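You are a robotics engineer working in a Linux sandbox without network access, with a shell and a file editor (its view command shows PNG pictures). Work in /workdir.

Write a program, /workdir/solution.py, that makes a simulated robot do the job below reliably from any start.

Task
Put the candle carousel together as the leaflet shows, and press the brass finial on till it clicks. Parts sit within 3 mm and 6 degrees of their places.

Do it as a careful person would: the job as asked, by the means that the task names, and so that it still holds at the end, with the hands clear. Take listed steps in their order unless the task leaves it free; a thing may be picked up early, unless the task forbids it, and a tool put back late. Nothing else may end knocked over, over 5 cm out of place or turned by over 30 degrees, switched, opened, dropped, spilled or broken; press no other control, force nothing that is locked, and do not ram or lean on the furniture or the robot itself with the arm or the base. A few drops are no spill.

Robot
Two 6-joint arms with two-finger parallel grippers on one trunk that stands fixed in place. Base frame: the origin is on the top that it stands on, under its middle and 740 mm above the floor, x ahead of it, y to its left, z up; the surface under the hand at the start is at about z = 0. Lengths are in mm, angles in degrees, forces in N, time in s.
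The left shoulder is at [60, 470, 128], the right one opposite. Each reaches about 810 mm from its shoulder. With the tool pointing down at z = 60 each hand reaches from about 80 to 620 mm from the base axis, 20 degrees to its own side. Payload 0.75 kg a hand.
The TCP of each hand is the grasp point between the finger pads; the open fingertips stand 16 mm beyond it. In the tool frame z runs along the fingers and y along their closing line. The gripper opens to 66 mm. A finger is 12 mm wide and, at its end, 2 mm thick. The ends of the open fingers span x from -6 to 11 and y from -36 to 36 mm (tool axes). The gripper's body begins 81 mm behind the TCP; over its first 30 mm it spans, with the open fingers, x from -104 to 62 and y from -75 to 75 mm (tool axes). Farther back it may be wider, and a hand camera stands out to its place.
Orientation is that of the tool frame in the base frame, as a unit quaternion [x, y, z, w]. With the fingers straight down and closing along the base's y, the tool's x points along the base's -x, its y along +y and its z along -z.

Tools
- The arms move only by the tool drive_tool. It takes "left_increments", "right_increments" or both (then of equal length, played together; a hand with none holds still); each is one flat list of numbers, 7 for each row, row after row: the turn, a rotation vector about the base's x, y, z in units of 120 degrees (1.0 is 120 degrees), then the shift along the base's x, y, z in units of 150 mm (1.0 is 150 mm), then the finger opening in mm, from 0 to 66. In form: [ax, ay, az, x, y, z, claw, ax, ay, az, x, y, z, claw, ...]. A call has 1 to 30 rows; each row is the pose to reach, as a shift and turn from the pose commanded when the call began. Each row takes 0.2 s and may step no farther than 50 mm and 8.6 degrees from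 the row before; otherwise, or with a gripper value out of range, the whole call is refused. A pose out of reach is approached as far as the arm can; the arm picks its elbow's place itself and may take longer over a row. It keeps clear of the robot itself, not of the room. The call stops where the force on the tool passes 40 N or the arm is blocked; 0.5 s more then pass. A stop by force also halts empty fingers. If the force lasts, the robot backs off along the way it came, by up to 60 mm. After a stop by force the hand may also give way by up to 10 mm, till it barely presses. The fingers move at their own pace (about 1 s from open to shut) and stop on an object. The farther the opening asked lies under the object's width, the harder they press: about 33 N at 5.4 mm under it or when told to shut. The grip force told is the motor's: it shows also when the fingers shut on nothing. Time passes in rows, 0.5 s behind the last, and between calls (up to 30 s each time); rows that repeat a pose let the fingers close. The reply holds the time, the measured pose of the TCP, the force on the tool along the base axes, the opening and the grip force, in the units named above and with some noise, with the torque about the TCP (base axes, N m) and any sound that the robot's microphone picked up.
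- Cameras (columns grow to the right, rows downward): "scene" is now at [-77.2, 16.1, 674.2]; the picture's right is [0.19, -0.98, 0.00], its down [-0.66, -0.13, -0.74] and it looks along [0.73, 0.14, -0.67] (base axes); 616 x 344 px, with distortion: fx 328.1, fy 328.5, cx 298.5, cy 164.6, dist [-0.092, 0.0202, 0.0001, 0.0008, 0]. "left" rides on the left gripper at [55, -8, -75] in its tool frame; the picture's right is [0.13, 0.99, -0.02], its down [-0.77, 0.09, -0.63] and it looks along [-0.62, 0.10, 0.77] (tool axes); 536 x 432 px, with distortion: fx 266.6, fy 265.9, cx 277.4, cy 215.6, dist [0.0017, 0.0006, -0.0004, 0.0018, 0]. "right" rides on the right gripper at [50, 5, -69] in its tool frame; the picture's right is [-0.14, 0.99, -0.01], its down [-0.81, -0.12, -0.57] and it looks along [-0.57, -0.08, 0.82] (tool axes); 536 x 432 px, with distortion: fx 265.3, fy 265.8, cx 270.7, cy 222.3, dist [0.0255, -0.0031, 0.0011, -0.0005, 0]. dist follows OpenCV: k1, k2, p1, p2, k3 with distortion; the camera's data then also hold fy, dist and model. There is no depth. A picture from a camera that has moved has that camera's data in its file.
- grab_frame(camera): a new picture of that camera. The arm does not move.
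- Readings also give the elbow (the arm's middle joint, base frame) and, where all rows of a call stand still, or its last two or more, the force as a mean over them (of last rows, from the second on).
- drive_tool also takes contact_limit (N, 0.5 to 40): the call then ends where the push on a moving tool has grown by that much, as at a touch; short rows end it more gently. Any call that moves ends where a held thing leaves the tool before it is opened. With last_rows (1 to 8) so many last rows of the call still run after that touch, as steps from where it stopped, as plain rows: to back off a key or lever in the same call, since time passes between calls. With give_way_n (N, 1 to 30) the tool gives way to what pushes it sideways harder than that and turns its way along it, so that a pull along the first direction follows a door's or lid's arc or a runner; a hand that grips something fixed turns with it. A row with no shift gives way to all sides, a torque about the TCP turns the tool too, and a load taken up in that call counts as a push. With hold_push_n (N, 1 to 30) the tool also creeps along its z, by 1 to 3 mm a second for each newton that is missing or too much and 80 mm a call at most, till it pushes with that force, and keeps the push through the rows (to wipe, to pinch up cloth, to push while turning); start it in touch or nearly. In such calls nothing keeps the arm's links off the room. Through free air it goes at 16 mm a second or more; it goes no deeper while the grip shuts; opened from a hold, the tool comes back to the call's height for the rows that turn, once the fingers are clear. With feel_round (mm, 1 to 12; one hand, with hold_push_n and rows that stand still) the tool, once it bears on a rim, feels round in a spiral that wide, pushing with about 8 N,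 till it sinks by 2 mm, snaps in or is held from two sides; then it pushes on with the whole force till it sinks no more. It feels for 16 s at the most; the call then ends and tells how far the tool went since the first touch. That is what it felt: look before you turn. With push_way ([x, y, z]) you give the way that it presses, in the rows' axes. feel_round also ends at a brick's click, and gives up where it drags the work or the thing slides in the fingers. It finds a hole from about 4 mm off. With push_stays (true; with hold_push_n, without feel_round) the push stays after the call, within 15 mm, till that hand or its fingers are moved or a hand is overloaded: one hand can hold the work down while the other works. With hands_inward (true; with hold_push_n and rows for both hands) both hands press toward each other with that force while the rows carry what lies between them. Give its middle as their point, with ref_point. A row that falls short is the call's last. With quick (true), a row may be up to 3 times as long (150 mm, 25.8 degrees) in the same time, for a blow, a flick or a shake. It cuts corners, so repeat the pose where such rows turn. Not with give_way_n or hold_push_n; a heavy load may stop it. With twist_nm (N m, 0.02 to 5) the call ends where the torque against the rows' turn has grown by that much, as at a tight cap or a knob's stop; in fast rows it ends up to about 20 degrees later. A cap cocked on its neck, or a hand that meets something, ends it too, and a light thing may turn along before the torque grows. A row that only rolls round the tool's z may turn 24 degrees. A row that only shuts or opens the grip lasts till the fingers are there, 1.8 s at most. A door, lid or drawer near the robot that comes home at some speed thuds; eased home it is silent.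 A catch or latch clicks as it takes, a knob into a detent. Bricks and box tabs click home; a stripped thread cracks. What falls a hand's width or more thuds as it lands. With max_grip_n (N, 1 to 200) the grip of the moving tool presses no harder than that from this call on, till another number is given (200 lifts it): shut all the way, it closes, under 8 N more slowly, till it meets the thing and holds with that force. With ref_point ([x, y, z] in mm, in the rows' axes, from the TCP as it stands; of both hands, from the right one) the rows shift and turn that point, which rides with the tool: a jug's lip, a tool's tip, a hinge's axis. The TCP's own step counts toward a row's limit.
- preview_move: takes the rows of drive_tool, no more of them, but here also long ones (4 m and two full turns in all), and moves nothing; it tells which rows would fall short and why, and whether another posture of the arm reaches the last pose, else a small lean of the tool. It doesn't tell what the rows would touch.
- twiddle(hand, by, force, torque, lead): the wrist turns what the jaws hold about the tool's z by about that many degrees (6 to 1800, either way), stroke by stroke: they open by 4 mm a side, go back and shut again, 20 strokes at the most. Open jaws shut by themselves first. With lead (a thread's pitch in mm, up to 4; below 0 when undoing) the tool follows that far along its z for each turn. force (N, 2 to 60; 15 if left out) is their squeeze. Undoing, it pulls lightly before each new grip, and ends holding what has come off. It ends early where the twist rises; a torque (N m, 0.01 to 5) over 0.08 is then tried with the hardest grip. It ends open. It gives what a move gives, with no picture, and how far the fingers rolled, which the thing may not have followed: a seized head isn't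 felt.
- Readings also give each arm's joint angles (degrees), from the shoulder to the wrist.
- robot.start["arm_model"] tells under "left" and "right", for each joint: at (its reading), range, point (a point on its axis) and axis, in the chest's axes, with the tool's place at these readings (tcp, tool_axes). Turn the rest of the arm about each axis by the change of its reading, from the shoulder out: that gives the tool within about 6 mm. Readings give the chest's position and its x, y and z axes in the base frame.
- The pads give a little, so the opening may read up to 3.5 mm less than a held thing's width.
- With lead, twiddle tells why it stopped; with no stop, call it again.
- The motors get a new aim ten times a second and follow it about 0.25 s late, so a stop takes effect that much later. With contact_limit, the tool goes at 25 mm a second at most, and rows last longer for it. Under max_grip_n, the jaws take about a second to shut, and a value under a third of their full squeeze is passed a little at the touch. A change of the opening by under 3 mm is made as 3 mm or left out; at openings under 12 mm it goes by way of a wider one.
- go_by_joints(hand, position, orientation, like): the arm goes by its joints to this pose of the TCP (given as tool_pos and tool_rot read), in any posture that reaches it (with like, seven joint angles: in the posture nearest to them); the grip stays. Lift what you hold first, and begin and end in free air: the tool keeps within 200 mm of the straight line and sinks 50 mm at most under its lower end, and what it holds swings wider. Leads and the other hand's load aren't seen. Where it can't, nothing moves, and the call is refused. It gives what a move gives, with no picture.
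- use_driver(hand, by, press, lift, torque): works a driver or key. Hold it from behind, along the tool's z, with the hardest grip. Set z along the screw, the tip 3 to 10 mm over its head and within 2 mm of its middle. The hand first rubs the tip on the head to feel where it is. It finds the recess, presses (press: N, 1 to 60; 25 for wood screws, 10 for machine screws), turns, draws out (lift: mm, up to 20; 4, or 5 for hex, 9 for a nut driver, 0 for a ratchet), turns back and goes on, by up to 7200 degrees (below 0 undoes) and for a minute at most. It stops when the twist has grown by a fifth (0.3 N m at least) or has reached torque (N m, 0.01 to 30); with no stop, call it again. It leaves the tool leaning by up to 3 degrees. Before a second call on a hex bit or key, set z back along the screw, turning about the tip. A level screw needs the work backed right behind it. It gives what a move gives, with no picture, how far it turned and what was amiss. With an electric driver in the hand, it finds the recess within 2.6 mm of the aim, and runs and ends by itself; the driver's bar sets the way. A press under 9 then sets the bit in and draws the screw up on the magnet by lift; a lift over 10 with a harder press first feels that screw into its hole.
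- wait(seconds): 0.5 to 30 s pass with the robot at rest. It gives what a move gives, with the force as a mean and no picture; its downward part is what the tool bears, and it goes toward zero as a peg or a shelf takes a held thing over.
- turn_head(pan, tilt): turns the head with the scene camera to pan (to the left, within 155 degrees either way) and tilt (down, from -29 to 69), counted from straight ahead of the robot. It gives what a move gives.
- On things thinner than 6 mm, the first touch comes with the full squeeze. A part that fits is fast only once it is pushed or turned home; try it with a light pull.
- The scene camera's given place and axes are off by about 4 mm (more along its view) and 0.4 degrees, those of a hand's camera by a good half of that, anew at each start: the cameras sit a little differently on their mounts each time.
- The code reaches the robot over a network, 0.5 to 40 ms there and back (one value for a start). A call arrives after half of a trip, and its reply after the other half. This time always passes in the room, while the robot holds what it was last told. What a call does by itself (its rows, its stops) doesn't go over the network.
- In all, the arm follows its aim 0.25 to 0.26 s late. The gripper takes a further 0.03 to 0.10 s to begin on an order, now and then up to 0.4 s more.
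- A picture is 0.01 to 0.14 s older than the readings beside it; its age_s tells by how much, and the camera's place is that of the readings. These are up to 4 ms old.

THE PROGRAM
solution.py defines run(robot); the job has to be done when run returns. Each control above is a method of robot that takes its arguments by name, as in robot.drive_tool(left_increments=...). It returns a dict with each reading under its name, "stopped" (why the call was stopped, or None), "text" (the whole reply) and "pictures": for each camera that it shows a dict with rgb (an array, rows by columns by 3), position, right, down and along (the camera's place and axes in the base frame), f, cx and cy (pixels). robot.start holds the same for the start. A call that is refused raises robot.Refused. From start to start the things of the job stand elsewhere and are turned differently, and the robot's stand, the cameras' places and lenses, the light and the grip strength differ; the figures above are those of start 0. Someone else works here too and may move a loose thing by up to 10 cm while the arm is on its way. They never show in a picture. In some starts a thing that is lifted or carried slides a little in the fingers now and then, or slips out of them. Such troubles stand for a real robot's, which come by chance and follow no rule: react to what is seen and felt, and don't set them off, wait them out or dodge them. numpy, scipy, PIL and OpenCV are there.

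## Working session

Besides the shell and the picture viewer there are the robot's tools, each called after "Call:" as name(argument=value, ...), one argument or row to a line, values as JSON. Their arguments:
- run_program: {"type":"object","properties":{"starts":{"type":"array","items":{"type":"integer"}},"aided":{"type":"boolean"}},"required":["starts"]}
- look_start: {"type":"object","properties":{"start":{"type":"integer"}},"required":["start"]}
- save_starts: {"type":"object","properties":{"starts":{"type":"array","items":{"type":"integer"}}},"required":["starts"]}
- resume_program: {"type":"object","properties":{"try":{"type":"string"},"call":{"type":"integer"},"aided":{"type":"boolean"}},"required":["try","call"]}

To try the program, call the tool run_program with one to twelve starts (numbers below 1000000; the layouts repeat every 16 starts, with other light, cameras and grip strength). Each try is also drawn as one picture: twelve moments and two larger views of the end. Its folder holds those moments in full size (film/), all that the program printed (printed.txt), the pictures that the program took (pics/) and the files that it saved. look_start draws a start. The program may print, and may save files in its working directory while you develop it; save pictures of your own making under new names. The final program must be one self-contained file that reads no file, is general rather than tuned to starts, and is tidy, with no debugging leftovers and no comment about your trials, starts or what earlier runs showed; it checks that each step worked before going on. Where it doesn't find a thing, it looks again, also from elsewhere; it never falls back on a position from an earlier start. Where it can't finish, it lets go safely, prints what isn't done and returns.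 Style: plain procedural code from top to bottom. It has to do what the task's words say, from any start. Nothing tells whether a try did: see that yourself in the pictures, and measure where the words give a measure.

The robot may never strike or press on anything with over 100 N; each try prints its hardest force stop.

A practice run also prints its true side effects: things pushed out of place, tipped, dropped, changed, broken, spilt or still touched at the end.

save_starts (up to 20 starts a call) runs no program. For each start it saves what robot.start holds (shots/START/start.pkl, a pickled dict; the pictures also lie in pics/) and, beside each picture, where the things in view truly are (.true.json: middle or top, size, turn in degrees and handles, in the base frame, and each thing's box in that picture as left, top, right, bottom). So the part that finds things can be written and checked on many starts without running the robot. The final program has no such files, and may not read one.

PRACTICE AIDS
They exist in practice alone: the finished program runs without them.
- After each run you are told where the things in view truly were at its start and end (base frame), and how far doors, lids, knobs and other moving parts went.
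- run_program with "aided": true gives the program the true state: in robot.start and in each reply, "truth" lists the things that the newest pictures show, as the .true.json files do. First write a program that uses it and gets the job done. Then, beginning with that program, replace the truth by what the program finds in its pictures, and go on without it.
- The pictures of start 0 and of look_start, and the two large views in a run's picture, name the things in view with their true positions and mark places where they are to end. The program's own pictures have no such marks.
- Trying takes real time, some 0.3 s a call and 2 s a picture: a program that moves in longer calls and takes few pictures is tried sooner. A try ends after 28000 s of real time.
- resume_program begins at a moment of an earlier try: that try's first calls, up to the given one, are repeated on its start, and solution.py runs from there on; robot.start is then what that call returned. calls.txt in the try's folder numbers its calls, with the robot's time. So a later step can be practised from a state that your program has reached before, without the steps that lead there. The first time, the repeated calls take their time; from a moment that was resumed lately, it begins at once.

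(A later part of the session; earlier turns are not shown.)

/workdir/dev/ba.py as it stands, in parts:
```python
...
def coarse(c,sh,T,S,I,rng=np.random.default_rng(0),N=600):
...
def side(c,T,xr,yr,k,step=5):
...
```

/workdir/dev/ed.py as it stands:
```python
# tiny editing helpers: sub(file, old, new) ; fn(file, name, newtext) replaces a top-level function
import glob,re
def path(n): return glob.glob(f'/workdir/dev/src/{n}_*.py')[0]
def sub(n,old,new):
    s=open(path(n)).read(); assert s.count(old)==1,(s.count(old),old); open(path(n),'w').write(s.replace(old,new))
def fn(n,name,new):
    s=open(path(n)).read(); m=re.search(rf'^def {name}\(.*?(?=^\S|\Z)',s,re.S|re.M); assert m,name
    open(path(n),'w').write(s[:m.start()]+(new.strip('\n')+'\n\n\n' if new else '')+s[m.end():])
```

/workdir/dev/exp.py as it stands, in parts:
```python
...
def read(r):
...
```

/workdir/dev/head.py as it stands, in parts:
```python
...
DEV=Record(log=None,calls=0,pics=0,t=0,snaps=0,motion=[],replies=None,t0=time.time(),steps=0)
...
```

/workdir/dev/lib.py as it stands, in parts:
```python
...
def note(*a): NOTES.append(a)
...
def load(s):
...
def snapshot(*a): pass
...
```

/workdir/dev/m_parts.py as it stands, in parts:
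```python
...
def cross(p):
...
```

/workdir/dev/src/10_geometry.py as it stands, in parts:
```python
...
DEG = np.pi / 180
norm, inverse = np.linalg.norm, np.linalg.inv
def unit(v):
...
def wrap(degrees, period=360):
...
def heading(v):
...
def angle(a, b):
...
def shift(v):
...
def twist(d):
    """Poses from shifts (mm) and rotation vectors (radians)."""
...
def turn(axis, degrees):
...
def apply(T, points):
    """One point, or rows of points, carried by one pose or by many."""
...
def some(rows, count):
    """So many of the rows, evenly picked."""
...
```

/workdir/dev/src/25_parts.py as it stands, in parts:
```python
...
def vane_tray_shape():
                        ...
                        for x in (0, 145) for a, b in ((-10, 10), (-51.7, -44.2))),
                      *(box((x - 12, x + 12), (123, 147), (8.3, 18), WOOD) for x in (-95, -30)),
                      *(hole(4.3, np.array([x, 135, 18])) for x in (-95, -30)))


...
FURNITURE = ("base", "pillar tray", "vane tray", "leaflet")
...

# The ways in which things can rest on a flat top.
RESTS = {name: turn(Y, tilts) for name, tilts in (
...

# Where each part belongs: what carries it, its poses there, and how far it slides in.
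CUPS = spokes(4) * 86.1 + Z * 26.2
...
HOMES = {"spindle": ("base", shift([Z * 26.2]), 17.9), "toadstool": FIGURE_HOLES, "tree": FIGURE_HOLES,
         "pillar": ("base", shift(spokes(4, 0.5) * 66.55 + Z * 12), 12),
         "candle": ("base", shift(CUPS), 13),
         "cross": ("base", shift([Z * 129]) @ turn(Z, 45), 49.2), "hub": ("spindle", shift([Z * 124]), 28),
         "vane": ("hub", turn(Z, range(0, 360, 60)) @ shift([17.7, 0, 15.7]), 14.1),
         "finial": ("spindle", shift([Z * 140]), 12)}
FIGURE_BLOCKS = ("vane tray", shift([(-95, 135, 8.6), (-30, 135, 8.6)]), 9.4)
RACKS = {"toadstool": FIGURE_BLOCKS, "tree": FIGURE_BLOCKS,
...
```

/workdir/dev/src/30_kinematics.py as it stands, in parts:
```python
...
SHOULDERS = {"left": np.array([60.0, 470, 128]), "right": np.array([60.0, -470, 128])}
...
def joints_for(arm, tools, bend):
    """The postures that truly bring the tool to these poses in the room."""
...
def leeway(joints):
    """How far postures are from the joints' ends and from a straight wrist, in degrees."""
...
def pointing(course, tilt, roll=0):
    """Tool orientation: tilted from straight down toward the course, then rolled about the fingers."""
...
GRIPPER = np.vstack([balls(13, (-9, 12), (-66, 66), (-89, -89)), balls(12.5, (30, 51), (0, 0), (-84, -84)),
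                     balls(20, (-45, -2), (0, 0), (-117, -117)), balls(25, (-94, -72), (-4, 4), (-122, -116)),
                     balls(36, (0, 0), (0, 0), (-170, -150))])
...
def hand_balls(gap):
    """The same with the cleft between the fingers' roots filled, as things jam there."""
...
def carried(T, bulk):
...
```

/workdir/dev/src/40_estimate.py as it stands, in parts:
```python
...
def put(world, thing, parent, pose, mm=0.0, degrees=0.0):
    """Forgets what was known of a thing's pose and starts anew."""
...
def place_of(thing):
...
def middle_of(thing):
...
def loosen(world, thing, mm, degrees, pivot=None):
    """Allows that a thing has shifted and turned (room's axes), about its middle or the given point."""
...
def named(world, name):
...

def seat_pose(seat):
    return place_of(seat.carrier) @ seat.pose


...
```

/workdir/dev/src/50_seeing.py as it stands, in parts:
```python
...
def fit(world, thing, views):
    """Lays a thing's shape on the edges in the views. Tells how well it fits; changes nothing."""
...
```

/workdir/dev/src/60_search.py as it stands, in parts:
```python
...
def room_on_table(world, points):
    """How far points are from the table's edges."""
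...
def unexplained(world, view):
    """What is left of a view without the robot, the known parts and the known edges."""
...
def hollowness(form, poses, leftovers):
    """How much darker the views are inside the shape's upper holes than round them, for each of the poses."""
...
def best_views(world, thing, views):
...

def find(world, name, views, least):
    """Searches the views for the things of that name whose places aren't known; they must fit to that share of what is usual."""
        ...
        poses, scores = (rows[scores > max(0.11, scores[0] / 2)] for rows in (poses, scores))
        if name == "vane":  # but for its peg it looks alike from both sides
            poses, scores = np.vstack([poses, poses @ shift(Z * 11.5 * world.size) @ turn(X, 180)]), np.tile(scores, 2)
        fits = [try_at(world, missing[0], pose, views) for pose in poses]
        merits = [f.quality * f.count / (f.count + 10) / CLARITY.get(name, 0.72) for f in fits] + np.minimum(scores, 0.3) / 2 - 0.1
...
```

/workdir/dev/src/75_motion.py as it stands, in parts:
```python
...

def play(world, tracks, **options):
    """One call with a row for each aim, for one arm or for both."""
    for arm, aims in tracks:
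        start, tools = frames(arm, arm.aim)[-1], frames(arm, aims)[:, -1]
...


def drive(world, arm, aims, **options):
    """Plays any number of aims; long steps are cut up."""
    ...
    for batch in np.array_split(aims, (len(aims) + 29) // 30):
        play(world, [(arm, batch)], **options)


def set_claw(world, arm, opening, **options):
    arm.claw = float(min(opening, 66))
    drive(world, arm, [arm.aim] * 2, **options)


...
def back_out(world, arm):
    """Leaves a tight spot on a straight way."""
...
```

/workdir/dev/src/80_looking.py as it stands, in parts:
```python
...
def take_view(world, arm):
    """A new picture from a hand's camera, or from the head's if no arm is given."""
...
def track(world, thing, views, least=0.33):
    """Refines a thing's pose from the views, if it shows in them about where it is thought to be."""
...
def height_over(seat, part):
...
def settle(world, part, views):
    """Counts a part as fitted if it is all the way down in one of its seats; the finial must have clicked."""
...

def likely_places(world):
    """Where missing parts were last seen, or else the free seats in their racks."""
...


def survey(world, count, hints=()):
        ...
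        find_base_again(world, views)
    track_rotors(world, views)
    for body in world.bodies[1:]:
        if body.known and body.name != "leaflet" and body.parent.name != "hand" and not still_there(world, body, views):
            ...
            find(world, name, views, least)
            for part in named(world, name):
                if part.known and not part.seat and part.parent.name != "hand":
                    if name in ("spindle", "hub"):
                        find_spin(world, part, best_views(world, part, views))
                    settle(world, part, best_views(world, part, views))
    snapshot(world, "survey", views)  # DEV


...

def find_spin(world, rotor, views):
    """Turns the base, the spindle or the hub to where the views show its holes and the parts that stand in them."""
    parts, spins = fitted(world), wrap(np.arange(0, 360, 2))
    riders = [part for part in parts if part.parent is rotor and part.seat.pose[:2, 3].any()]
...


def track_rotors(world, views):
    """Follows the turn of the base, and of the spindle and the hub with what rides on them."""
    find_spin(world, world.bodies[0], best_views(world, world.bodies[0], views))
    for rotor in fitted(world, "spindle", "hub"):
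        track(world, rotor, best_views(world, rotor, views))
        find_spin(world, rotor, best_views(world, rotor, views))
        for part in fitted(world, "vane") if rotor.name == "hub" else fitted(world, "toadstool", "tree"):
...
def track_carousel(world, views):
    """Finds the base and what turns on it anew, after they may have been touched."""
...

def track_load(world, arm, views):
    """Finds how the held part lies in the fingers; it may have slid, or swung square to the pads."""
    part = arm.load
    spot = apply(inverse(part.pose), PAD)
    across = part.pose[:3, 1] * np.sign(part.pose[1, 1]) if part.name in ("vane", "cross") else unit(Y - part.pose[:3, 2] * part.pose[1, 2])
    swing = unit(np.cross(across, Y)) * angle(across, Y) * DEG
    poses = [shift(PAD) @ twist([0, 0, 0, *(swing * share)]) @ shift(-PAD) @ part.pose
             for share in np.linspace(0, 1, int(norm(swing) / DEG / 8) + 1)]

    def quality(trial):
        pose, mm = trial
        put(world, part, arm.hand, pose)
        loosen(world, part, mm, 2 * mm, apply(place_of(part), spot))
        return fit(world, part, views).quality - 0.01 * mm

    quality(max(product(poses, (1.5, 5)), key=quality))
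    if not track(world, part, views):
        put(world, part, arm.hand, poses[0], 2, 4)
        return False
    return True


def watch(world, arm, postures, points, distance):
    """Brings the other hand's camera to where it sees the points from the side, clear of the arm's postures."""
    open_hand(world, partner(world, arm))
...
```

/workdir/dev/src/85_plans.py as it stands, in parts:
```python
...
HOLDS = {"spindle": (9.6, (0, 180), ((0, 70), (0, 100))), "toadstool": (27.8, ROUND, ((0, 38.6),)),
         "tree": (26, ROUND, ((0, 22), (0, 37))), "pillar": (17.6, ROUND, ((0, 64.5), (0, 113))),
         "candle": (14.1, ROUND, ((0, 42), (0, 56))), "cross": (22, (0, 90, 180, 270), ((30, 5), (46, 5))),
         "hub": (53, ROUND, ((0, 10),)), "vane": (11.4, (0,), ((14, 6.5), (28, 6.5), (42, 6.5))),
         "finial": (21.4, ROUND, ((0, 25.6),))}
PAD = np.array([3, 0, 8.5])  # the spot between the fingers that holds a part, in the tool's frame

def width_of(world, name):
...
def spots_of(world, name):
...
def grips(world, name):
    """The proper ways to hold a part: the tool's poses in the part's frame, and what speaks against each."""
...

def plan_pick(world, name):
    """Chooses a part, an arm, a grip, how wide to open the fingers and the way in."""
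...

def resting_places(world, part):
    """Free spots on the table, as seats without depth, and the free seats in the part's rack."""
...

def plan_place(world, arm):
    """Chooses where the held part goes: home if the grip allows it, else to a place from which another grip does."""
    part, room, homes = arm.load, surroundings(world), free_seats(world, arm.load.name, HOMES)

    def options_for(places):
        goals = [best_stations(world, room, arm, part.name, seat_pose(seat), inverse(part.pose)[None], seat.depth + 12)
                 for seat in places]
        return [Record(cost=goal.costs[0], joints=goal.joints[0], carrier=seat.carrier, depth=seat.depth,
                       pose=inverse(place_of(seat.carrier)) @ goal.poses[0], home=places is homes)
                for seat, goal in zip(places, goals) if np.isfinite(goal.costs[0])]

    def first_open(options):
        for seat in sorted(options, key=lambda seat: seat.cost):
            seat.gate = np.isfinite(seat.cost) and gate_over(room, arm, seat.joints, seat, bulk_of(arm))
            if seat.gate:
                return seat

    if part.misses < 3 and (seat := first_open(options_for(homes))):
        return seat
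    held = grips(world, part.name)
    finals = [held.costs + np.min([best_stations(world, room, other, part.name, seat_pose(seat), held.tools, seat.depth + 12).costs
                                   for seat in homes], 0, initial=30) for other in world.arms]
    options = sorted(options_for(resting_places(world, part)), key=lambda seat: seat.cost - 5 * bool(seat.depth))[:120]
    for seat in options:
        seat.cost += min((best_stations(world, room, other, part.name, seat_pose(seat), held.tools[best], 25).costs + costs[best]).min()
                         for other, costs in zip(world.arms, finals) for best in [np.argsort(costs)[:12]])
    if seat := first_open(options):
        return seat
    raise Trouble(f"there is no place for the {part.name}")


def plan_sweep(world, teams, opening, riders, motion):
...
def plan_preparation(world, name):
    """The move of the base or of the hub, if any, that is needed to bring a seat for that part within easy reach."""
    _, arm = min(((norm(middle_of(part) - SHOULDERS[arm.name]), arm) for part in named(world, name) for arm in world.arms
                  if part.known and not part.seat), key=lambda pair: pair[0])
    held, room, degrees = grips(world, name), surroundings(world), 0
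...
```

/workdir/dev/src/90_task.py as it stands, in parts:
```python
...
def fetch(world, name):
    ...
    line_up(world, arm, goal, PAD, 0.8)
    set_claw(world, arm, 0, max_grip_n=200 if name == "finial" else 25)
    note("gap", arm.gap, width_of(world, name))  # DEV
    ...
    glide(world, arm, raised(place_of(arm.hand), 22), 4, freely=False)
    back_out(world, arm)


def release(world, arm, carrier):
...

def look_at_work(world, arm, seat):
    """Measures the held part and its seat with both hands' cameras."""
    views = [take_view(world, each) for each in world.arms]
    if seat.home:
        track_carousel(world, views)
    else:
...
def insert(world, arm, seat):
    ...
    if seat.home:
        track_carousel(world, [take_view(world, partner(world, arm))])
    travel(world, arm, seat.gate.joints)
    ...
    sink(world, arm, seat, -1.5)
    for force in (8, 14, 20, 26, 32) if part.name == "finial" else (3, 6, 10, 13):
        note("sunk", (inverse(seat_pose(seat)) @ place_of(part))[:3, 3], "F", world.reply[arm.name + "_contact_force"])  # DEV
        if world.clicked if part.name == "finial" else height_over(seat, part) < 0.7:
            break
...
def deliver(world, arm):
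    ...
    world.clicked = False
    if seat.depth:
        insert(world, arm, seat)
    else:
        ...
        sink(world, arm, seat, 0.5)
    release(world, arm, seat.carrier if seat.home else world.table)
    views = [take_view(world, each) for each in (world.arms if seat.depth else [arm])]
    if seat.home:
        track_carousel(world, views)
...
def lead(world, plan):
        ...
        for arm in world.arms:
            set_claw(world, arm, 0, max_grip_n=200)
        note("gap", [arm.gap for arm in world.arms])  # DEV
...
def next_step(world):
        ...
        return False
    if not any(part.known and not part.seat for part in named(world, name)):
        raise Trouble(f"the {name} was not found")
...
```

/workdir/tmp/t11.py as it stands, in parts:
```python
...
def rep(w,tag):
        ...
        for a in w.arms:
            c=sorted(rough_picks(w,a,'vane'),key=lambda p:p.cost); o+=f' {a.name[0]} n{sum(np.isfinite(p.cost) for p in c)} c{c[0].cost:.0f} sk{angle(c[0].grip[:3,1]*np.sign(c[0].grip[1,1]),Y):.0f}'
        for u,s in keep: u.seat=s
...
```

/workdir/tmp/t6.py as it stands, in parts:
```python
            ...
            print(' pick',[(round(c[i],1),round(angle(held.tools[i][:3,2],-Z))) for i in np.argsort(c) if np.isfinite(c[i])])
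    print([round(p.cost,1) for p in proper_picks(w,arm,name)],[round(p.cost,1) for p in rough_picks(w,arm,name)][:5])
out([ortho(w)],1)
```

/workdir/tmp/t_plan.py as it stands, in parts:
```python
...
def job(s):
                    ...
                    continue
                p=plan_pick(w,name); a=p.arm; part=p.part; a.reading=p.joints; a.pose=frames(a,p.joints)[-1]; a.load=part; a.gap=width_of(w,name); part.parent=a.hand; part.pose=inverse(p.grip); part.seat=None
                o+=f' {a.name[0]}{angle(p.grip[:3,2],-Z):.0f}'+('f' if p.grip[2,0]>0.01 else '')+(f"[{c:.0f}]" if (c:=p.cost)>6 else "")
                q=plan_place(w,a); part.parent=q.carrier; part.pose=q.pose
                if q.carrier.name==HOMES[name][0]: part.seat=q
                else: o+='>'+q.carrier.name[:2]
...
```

View /workdir/runs/022_start114/film.png

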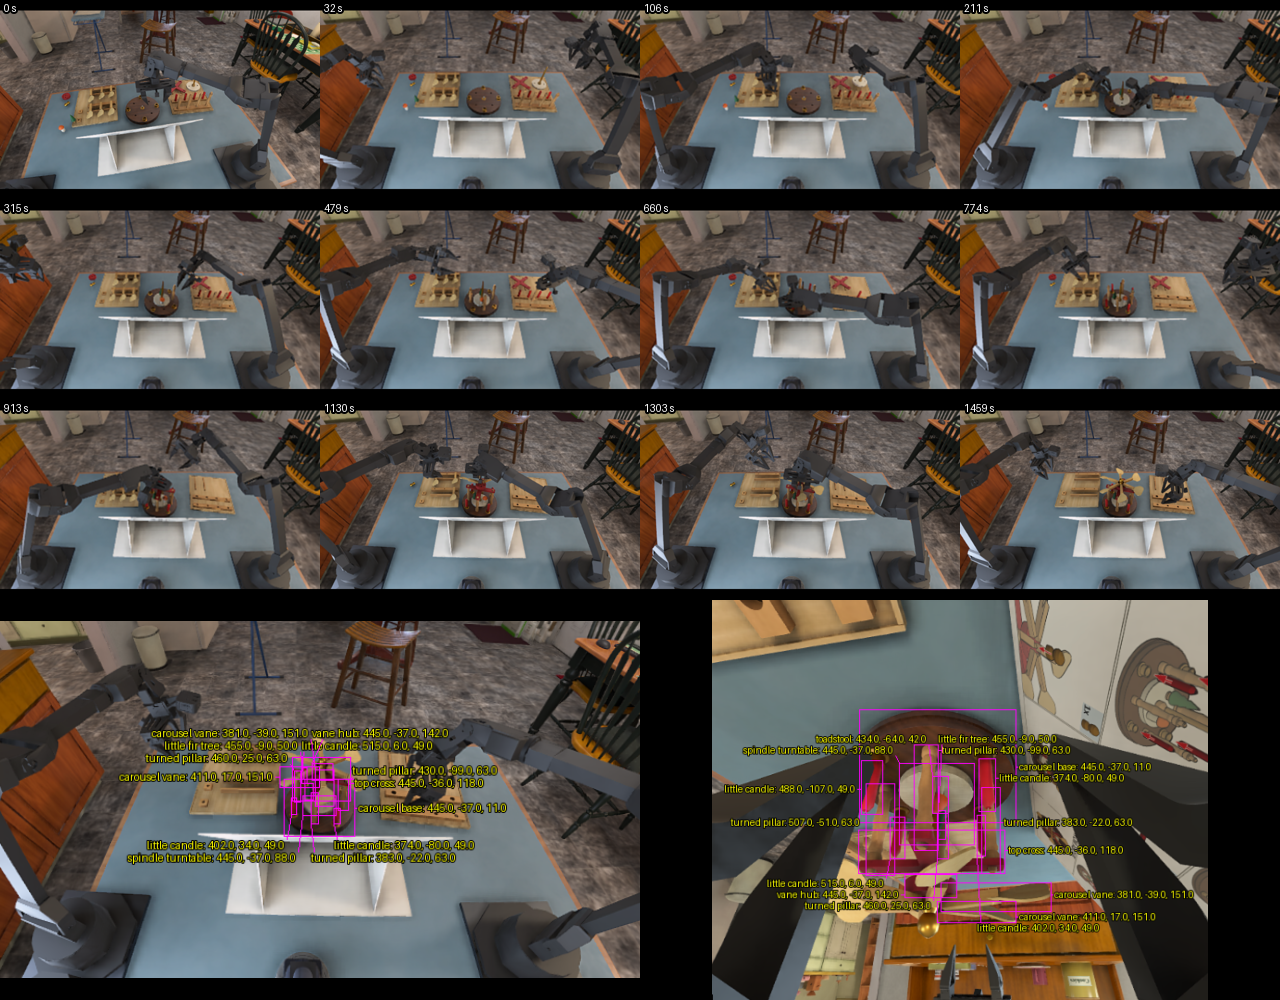

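```bash
cd /workdir && cat > tmp/ed4.py <<'EOF'
import sys; sys.path.insert(0,'dev')
from ed import *
# rests
s=open(path(25)).read(); a=s.index('# The ways in which things can rest'); b=s.index('# Where each part belongs')
open(path(25),'w').write(s[:a]+'''# The ways in which things can rest; parts are laid down in the first.
RESTS = {name: turn(Y, tilts) for name, tilts in (
    ("spindle", (0, 107)), ("toadstool", (81, 0, 152)), ("tree", (100, 0)), ("pillar", (90, 0)), ("candle", (90, 0)),
    ("hub", (0, 90)), ("finial", (87, 0)), *((name, (0,)) for name in ("cross", *FURNITURE)))}
RESTS["vane"] = turn(Y, (10, 0, -15, 0, 0, -6)) @ turn(X, (-29, 0, -20, 165, 134, -72))

'''+s[b:])
sub(25,'''("vane tray", shift([(-95, 135, 8.6), (-30, 135, 8.6)]), 9.4)''','''("vane tray", shift([(-95, 135, 8.6), (-30, 135, 8.6)]), 9.4)''')
sub(25,''' for x in (-95, -30)),
                      *(hole(4.3, np.array([x, 135, 18])) for x in (-95, -30)))''',''' for x in (-95, -30)))''')
# search
sub(60,'''        if name == "vane":  # but for its peg it looks alike from both sides
            poses, scores = np.vstack([poses, poses @ shift(Z * 11.5 * world.size) @ turn(X, 180)]), np.tile(scores, 2)
''','''        doubtful = (poses[:, 2, 2] < 0.7) | (name == "vane")
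        poses, scores = np.vstack([poses, poses[doubtful] @ turned_over(missing[0].shape)]), np.r_[scores, scores[doubtful]]
''')
sub(60,'''def find(world''','''def turned_over(form):
    """Most parts look much the same this way up."""
    return shift(Z * 2 * form.middle[2]) @ turn(X, 180)


def find(world''')
sub(80,'''def find_spin(world, rotor, views):''','''def find_face(world, hub, views):
    """Only the holes for the vanes tell the loose hub's top from its bottom."""
    def contrast(pose):
        T = place_of(hub.parent) @ pose
        facing = [unexplained(world, view) for view in views if angle(place_of(view)[:3, 3] - T[:3, 3], T[:3, 2]) < 70]
        return np.ptp(hollowness(hub.shape, T @ turn(Z, range(0, 60, 3)), facing)) if facing else 0.15

    note("face", hub.pose[2, 2], contrast(hub.pose), contrast(hub.pose @ turned_over(hub.shape)))  # DEV
    put(world, hub, hub.parent, max(hub.pose, hub.pose @ turned_over(hub.shape), key=contrast), 1, 2)


def find_spin(world, rotor, views, most=180):''')
sub(80,'''wrap(np.arange(0, 360, 2))''','''wrap(np.arange(0, 2 * most, 2), 2 * most)''')
sub(80,'''def track_rotors(world, views):
    """Follows the turn of the base, and of the spindle and the hub with what rides on them."""
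    find_spin(world, world.bodies[0], best_views(world, world.bodies[0], views))''','''def track_rotors(world, views, most):
    """Follows turns of up to so many degrees of the base, and of the spindle and the hub with what rides on them."""
    find_spin(world, world.bodies[0], best_views(world, world.bodies[0], views), most)''')
sub(80,"find_spin(world, rotor, best_views(world, rotor, views))","find_spin(world, rotor, best_views(world, rotor, views), most)")
sub(80,'''    track_rotors(world, views)
    for body''','''    track_rotors(world, views, 180)
    for body''')
sub(80,'''was")
    track_rotors(world, views)''','''was")
    track_rotors(world, views, 30)''')
sub(80,'''                    if name in ("spindle", "hub"):
                        find_spin(world, part, best_views(world, part, views))
                    settle(world, part, best_views(world, part, views))
''','''                    examine(world, part, best_views(world, part, views))
''')
sub(80,'''def likely_places(world):''','''def examine(world, part, views):
    """Finds which way round a loose part is, and whether it is in its place after all."""
    if part.name == "hub":
        find_face(world, part, views)
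    if part.name in ("spindle", "hub"):
        find_spin(world, part, views)
    settle(world, part, views)


def likely_places(world):''')
fn(80,'track_load','''
def track_load(world, arm, views):
    """Finds how the held part lies in the fingers; it may have slid, come square to the pads, or swung about them."""
    part, held = arm.load, arm.load.pose
    sides = held[:3, FLAT_SIDES[part.name]].T if part.name in FLAT_SIDES else [unit(Y - held[:3, 2] * held[1, 2])]
    squarings = [unit(np.cross(side, Y) * side[1]) * np.arccos(min(1, abs(side[1]))) for side in sides if abs(side[1]) > 0.4]

    def quality(trial):
        squaring, swing, mm = trial
        put(world, part, arm.hand, shift(PAD) @ turn(Y, swing) @ twist([0, 0, 0, *squaring]) @ shift(-PAD) @ held)
        loosen(world, part, mm, 2 * mm, apply(place_of(arm.hand), PAD))
        match = fit(world, part, views)
        return match.quality * match.count / (match.count + 8) - 0.01 * mm - abs(swing) / 1000

    trials = [(squaring * share, 0, mm) for squaring in squarings or [0 * Z]
              for share in np.linspace(0, 1, int(norm(squaring) / DEG / 8) + 1) for mm in (1.5, 5)]
    best = max(trials, key=quality)
    if quality(best) < 0.45:
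        quality(max([best, *product(squarings, range(-90, 91, 12), [5])], key=quality))
    if track(world, part, views, 0.36):
        return True
    put(world, part, arm.hand, held, 2, 4)
    return False
''')
# plans
sub(85,'''PAD = np.array''','''FLAT_SIDES = {"vane": [1, 2], "cross": [1]}  # their own axes along which the parts that aren't round get clamped
PAD = np.array''')
fn(85,'proper_picks','''
def proper_picks(world, arm, parts):
    """Picks whose grip also serves in a free seat."""
    name = parts[0].name
    held, homes, room = grips(world, name), free_seats(world, name, HOMES), surroundings(world)
    goals = [best_stations(world, room, arm, name, seat_pose(seat), held.tools, seat.depth + 12) for seat in homes]
    for part in parts:
        pick = best_stations(world, surroundings(world, [part]), arm, name, place_of(part), held.tools, 25)
        whim = part.setbacks * 2 * world.random.uniform(0.5, 1.5, len(held.tools))
        for seat, goal in zip(homes, goals):
            costs = pick.costs + held.costs + goal.costs + whim
            for i in np.argsort(costs)[:4]:
                yield Record(cost=costs[i], part=part, arm=arm, joints=pick.joints[i], seat=seat, goal=goal.joints[i],
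                             grip=inverse(place_of(part)) @ pick.poses[i] @ held.tools[i])
''')
fn(85,'rough_picks','''
def rough_picks(world, arm, parts):
    """Picks that serve only to lay a part down in a better way; the fingers may close on it askew."""
    random, count = world.random, 80000
    for part in parts:
        poses, spots = place_of(part) @ turn(Z, random.choice(HOLDS[part.name][1], count)), spots_of(world, part.name)
        spots = spots[0] + np.outer(random.uniform(-0.3, 1, count), spots[-1] - spots[0])
        course, tilt, roll, rise = random.uniform((-90, 0, -110, 0), (90, 75, 110, 3), (count, 4)).T
        tools = (shift((poses @ shift(spots))[:, :3, 3] + np.outer(rise, Z))
                 @ pointing(course + heading(middle_of(part) - SHOULDERS[arm.name]), tilt, roll) @ shift(-PAD))
        closing = abs(inverse(poses) @ tools)[:, :3, 1]
        skews = np.arcsin(closing[:, 0 if part.name in FLAT_SIDES else 2]) / DEG
        if part.name in FLAT_SIDES:
            skews = np.hypot(0.8 * skews, 0.6 * np.arccos(closing[:, FLAT_SIDES[part.name]].max(1)) / DEG)
        usable = np.nonzero((skews < 55) & (leeway(joints_for(arm, tools, 1)) > 1))[0]
        usable = usable[np.argsort(skews[usable] * random.random(len(usable)))[:2500]]
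        costs, joints = stations(surroundings(world, [part]), arm, tools[usable], width_of(world, part.name) + 18, 20)
        costs += (skews[usable] / 13) ** 2 + part.setbacks * 2 * random.uniform(0.5, 1.5, len(costs))
        for i in np.argsort(costs)[:60]:
            yield Record(cost=costs[i], part=part, arm=arm, joints=joints[i], seat=None,
                         grip=inverse(place_of(part)) @ tools[usable[i]])
''')
fn(85,'plan_pick','''
def loose(world, name):
    return [part for part in named(world, name) if part.known and not part.seat and part.parent.name != "hand"]


def plan_pick(world, name):
    """Chooses a part, an arm, a grip, how wide to open the fingers and the way in. Parts that can hardly be reached go first."""
    def options(picks, parts):
        return sorted((pick for arm in world.arms for pick in picks(world, arm, parts) if np.isfinite(pick.cost)),
                      key=lambda pick: pick.cost)

    def first_open(picks):
        for pick in picks:
            loaded = np.vstack([hand_balls(width_of(world, name)), carried(inverse(pick.grip), part_balls(pick.part))])
            if pick.seat and not gate_over(surroundings(world, [pick.part]), pick.arm, pick.goal, pick.seat, loaded + [0, 0, 0, 1]):
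                continue
            for spare, needed in ((26, 2.3), (18, 1), (12, 1), (26, 0), (18, 0), (12, 0)):
                pick.opening = min(66, width_of(world, name) + spare)
                hand = hand_balls(pick.opening)
                pick.gate = way_out(room, pick.arm, pick.joints, hand)
                if min(pick.gate.tightest, *clearance(room, pick.arm, pick.joints[None], hand)) > needed and pick.gate.free > 12:
                    return pick

    room, parts = surroundings(world), loose(world, name)
    proper = options(proper_picks, parts)
    remote = [part for part in parts if not any(pick.part is part for pick in proper)
              and min(norm(middle_of(part) - shoulder) for shoulder in SHOULDERS.values()) > 660]
    if pick := first_open(options(rough_picks, remote) + proper) or first_open(options(rough_picks, parts)):
        return pick
    raise Trouble(f"no grip reaches the {name}")
''')
fn(85,'resting_places','''
def resting_places(world, arm):
    """Free spots on the table, as seats without depth. Where the grip lets the part only lean there, it is left to tip over."""
    part, random, count = arm.load, world.random, 40000
    leans = np.maximum(0, random.uniform(-40, 130, count))
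    poses = (shift(random.uniform((250, -560, 0), (680, 560, 0), (count, 3))) @ turn(Z, random.uniform(0, 360, count))
             @ turn(X, leans) @ turn(Z, random.uniform(0, 360, count)) @ RESTS[part.name][0]
             @ turn(Z, random.choice(HOLDS[part.name][1], count)))
    poses[:, 2, 3] = -(poses[:, 2, :3] @ part.shape.corners.T).min(1)
    tools = place_of(world.table) @ poses @ inverse(part.pose)
    usable = (leeway(joints_for(arm, tools, 1)) > 4) & ((apply(tools, GRIPPER[:, :3])[..., 2] - GRIPPER[:, 3]).min(1) > 0)
    poses, leans = poses[usable], leans[usable]
    points = apply(poses, some(part.shape.skin, 20))
    free = surroundings(world).coarse.query(apply(place_of(world.table), points), distance_upper_bound=60)[0].min(1)
    usable = np.nonzero(np.minimum(free, room_on_table(world, points).min(1) - 40) > 25 + leans / 4)[0]
    return [Record(carrier=world.table, pose=poses[i], depth=0, lean=leans[i]) for i in usable[np.argsort(leans[usable])[:400]]]
''')
fn(85,'plan_place','''
def plan_place(world, arm):
    """Chooses where the held part goes: home if the grip allows it, else to a place from which another grip does."""
    part, room, homes = arm.load, surroundings(world), free_seats(world, arm.load.name, HOMES)

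    def reachable(places):
        for seat in places:
            goal = best_stations(world, room, arm, part.name, seat_pose(seat), inverse(part.pose)[None], seat.depth + 12)
            seat.cost, seat.joints, seat.pose = goal.costs[0], goal.joints[0], inverse(place_of(seat.carrier)) @ goal.poses[0]
        return [seat for seat in places if np.isfinite(seat.cost)]

    def first_open(options):
        for seat in sorted(options, key=lambda seat: seat.cost):
            seat.gate = gate_over(room, arm, seat.joints, seat, bulk_of(arm))
            if seat.gate:
                return seat

    if part.misses < 3 and (seat := first_open(reachable(homes))):
        return seat
    held = grips(world, part.name)
    finals = [held.costs + np.min([best_stations(world, room, other, part.name, seat_pose(seat), held.tools, seat.depth + 12).costs
                                   for seat in homes], 0, initial=30) for other in world.arms]
    options = sorted(reachable(resting_places(world, arm)), key=lambda seat: seat.cost + seat.lean / 2)[:120]
    for seat in options:
        regrips = [best_stations(world, room, other, part.name, seat_pose(seat), held.tools[best], 25).costs + costs[best]
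                   for other, costs in zip(world.arms, finals) for best in [np.argsort(costs)[:12]]]
        seat.cost += seat.lean / 2 + np.min(regrips, initial=60)
    if seat := first_open(options):
        return seat
    raise Trouble(f"there is no place for the {part.name}")
''')
sub(85,'''for part in named(world, name) for arm in world.arms
                  if part.known and not part.seat), key''','''for part in loose(world, name) for arm in world.arms),
                 key''')
sub(80,'''            for part in named(world, name):
                if part.known and not part.seat and part.parent.name != "hand":
                    examine(''','''            for part in loose(world, name):
                examine(''')
s=open(path(85)).read(); a=s.index('def loose('); b=s.index('def plan_pick'); L=s[a:b]; open(path(85),'w').write(s[:a]+s[b:])
sub(40,'def seat_pose(seat):',L+'def seat_pose(seat):')
# task
sub(90,'''set_claw(world, arm, 0, max_grip_n=200 if name == "finial" else 25)''','set_claw(world, arm, 0)')
sub(90,'set_claw(world, arm, 0, max_grip_n=200)','set_claw(world, arm, 0)')
sub(75,'''def set_claw(world, arm, opening, **options):''','def set_claw(world, arm, opening):')
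sub(75,'[arm.aim] * 2, **options)','[arm.aim] * 2)')
sub(75,'def drive(world, arm, aims, **options):','def drive(world, arm, aims):')
sub(75,'[(arm, batch)], **options)','[(arm, batch)])')
sub(75,'''def play(world, tracks, **options):
    """One call with a row for each aim, for one arm or for both."""
''','''def play(world, tracks):
    """One call with a row for each aim, for one arm or for both."""
    options = {}
''')
fn(90,'look_at_work','''
def look_at_work(world, arm):
    """Measures the held part and the carousel with both hands' cameras."""
    views = [take_view(world, each) for each in world.arms]
    track_carousel(world, views)
    found = track_load(world, arm, views)
    snapshot(world, "work", views, arm.load)  # DEV
    if not found:
        raise Trouble(f"the {arm.load.name} is not seen in the hand")
''')
s=open(path(90)).read().replace('look_at_work(world, arm, seat)','look_at_work(world, arm)'); open(path(90),'w').write(s)
sub(90,'''    if seat.home:
        track_carousel(world, [take_view(world, partner(world, arm))])''','''    track_carousel(world, [take_view(world, partner(world, arm))])''')
sub(90,'''(3, 6, 10, 13):
''','''(3, 6, 10, 13, 16):
        look_at_work(world, arm)
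''')
sub(90,'height_over(seat, part) < 0.7:','height_over(seat, part) < 1:')
sub(90,'''    release(world, arm, seat.carrier if seat.home else world.table)
    views = [take_view(world, each) for each in (world.arms if seat.depth else [arm])]
    if seat.home:''','''    release(world, arm, seat.carrier)
    views = [take_view(world, each) for each in (world.arms if seat.depth else [arm])]
    if seat.depth:''')
sub(90,'''    if seat.home:
        settle''','''    if seat.depth:
        settle''')
sub(90,'''    back_out(world, arm)
    return part
''','''    back_out(world, arm)
''')
sub(90,"if not any(part.known and not part.seat for part in named(world, name)):","if not loose(world, name):")
EOF
python3 tmp/ed4.py && grep -n "\.home\|max_grip" dev/src/*.py; sed -i 's/if q.carrier.name==HOMES\[name\]\[0\]: part.seat=q/if q.depth: part.seat=q/; s/else: o+=.>.+q.carrier.name\[:2\]/else: o+=f">t{q.lean:.0f}"/' tmp/t_plan.py; timeout 570 python3 tmp/t_plan.py 0 3 4 6 8 10 12 14
```

```text
0: |spi r36 |tre l24 |toa l30 |pil r42 r42 r36 r60f |can r18 r36 B-56/40 r18 B-70/11 r24 |cro r18 |hub l24 |van l63>t0(61) l12 H l12 H l12 H l12 H l12 H l24[7](3) |fin l48 77s
3: |spi r36 |tre l48 |toa l42(4) |pil r42 r42 r42 r24 |can r18 r18 r48 r18 |cro r6 |hub l36 |van l30 H l24 H l24 H l24 H l9>t1(5) l24 H l1f>t0(4) l24 |fin l60 70s
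4: |spi B0/54[5] r36 |tre l48 |toa B-21/0[5] B-38/0[4] l30 |pil r42 r42 r42 r18 |can r18 r18 r6 r12 |cro r0 |hub l42 |van l78[8]>t4(5) l30 H l30 H l30 H l30 H l24 H l21>t4(5) l24 |fin l48 84s
6: |spi r36 |tre l42 |toa l42 |pil r42 r42 r42 l66 |can r18 r12 B-56/46[5] r18 B-70/14 r30 |cro r18 |hub l24 |van l63>t2(4) l12 H l12 H l12 H l12 H l6 H l12 |fin l60 74s
8: |spi B0/81[5] r36 |tre l24 |toa l30 |pil r42 r42 r42 r24 |can r18 r18 r48 B70/0 r30 |cro r12 |hub l24 |van l31[14] H l12 H l12 H l12 H l18 H l30 |fin l101>t0(6) l48 83s
10: |spi B0/85[5] r36 |tre l48 |toa B-29/0[6] l30 |pil r42 r42 r36 r30 |can r18 r30 r24 B70/0[5] r18f |cro r12 |hub l36 |van l87[16](10) l30 H l30 H H l30 H l30 H l21>t0(7) l30 |fin l60f[7] 74s
12: |spi r36 |tre l24 |toa l24 |pil r42 r42 r18 B-56/16[5] r36 |can r12 r30 B67/5[4] r18 B56/0 r24 |cro r18 |hub l24 |van l18 H l18 H l18 H l33>t3(3) l12 H l18[7] H l68>t3(4) l12 |fin l45[15] 108s
14: |spi r36 |tre l24 |toa l24 |pil r42 r42 r42 B-56/11[5] r30 |can r18 r24 B70/5 r12 B56/0 r18 |cro r18 |hub l24 |van l62(4) l12 H l12 H l12 H l12 H H l12 |fin l48 86s
```

```bash
cd /workdir && ls dev dev/src && wc -l dev/src/* && cat dev/mk.sh dev/ed.py
```

```text
dev:
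anchor.py
armmodel.py
ba.py
base0.py
base1.py
cal.py
cal2.py
caldata.py
ed.py
exp.py
head.py
k0.py
kin.py
lib.py
m_base.py
m_base2.py
m_finger.py
m_parts.py
m_trays.py
m_trays2.py
mk.sh
mkcal.py
mont.py
old
plot.py
pv.py
q.py
rl.py
snaps.py
src
src_017
st.py
util.py
vw.py

dev/src:
10_geometry.py
20_shapes.py
25_parts.py
30_kinematics.py
40_estimate.py
50_seeing.py
60_search.py
70_room.py
75_motion.py
80_looking.py
85_plans.py
90_task.py
    81 dev/src/10_geometry.py
   122 dev/src/20_shapes.py
   126 dev/src/25_parts.py
   112 dev/src/30_kinematics.py
   168 dev/src/40_estimate.py
   213 dev/src/50_seeing.py
   223 dev/src/60_search.py
    99 dev/src/70_room.py
   160 dev/src/75_motion.py
   298 dev/src/80_looking.py
   286 dev/src/85_plans.py
   259 dev/src/90_task.py
  2147 total
#!/bin/bash
# mk.sh [extra python]: dev build ;  mk.sh final: stripped build
cd /workdir
if [ "$1" = final ]; then cat dev/src/*.py | grep -v '# DEV$' > solution.py; else cat dev/src/*.py dev/head.py > solution.py; echo "$1" >> solution.py; fi
python3 -c "import ast;ast.parse(open('solution.py').read())"; wc -l solution.py
# tiny editing helpers: sub(file, old, new) ; fn(file, name, newtext) replaces a top-level function
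import glob,re
def path(n): return glob.glob(f'/workdir/dev/src/{n}_*.py')[0]
def sub(n,old,new):
    s=open(path(n)).read(); assert s.count(old)==1,(s.count(old),old); open(path(n),'w').write(s.replace(old,new))
def fn(n,name,new):
    s=open(path(n)).read(); m=re.search(rf'^def {name}\(.*?(?=^\S|\Z)',s,re.S|re.M); assert m,name
    open(path(n),'w').write(s[:m.start()]+(new.strip('\n')+'\n\n\n' if new else '')+s[m.end():])
```

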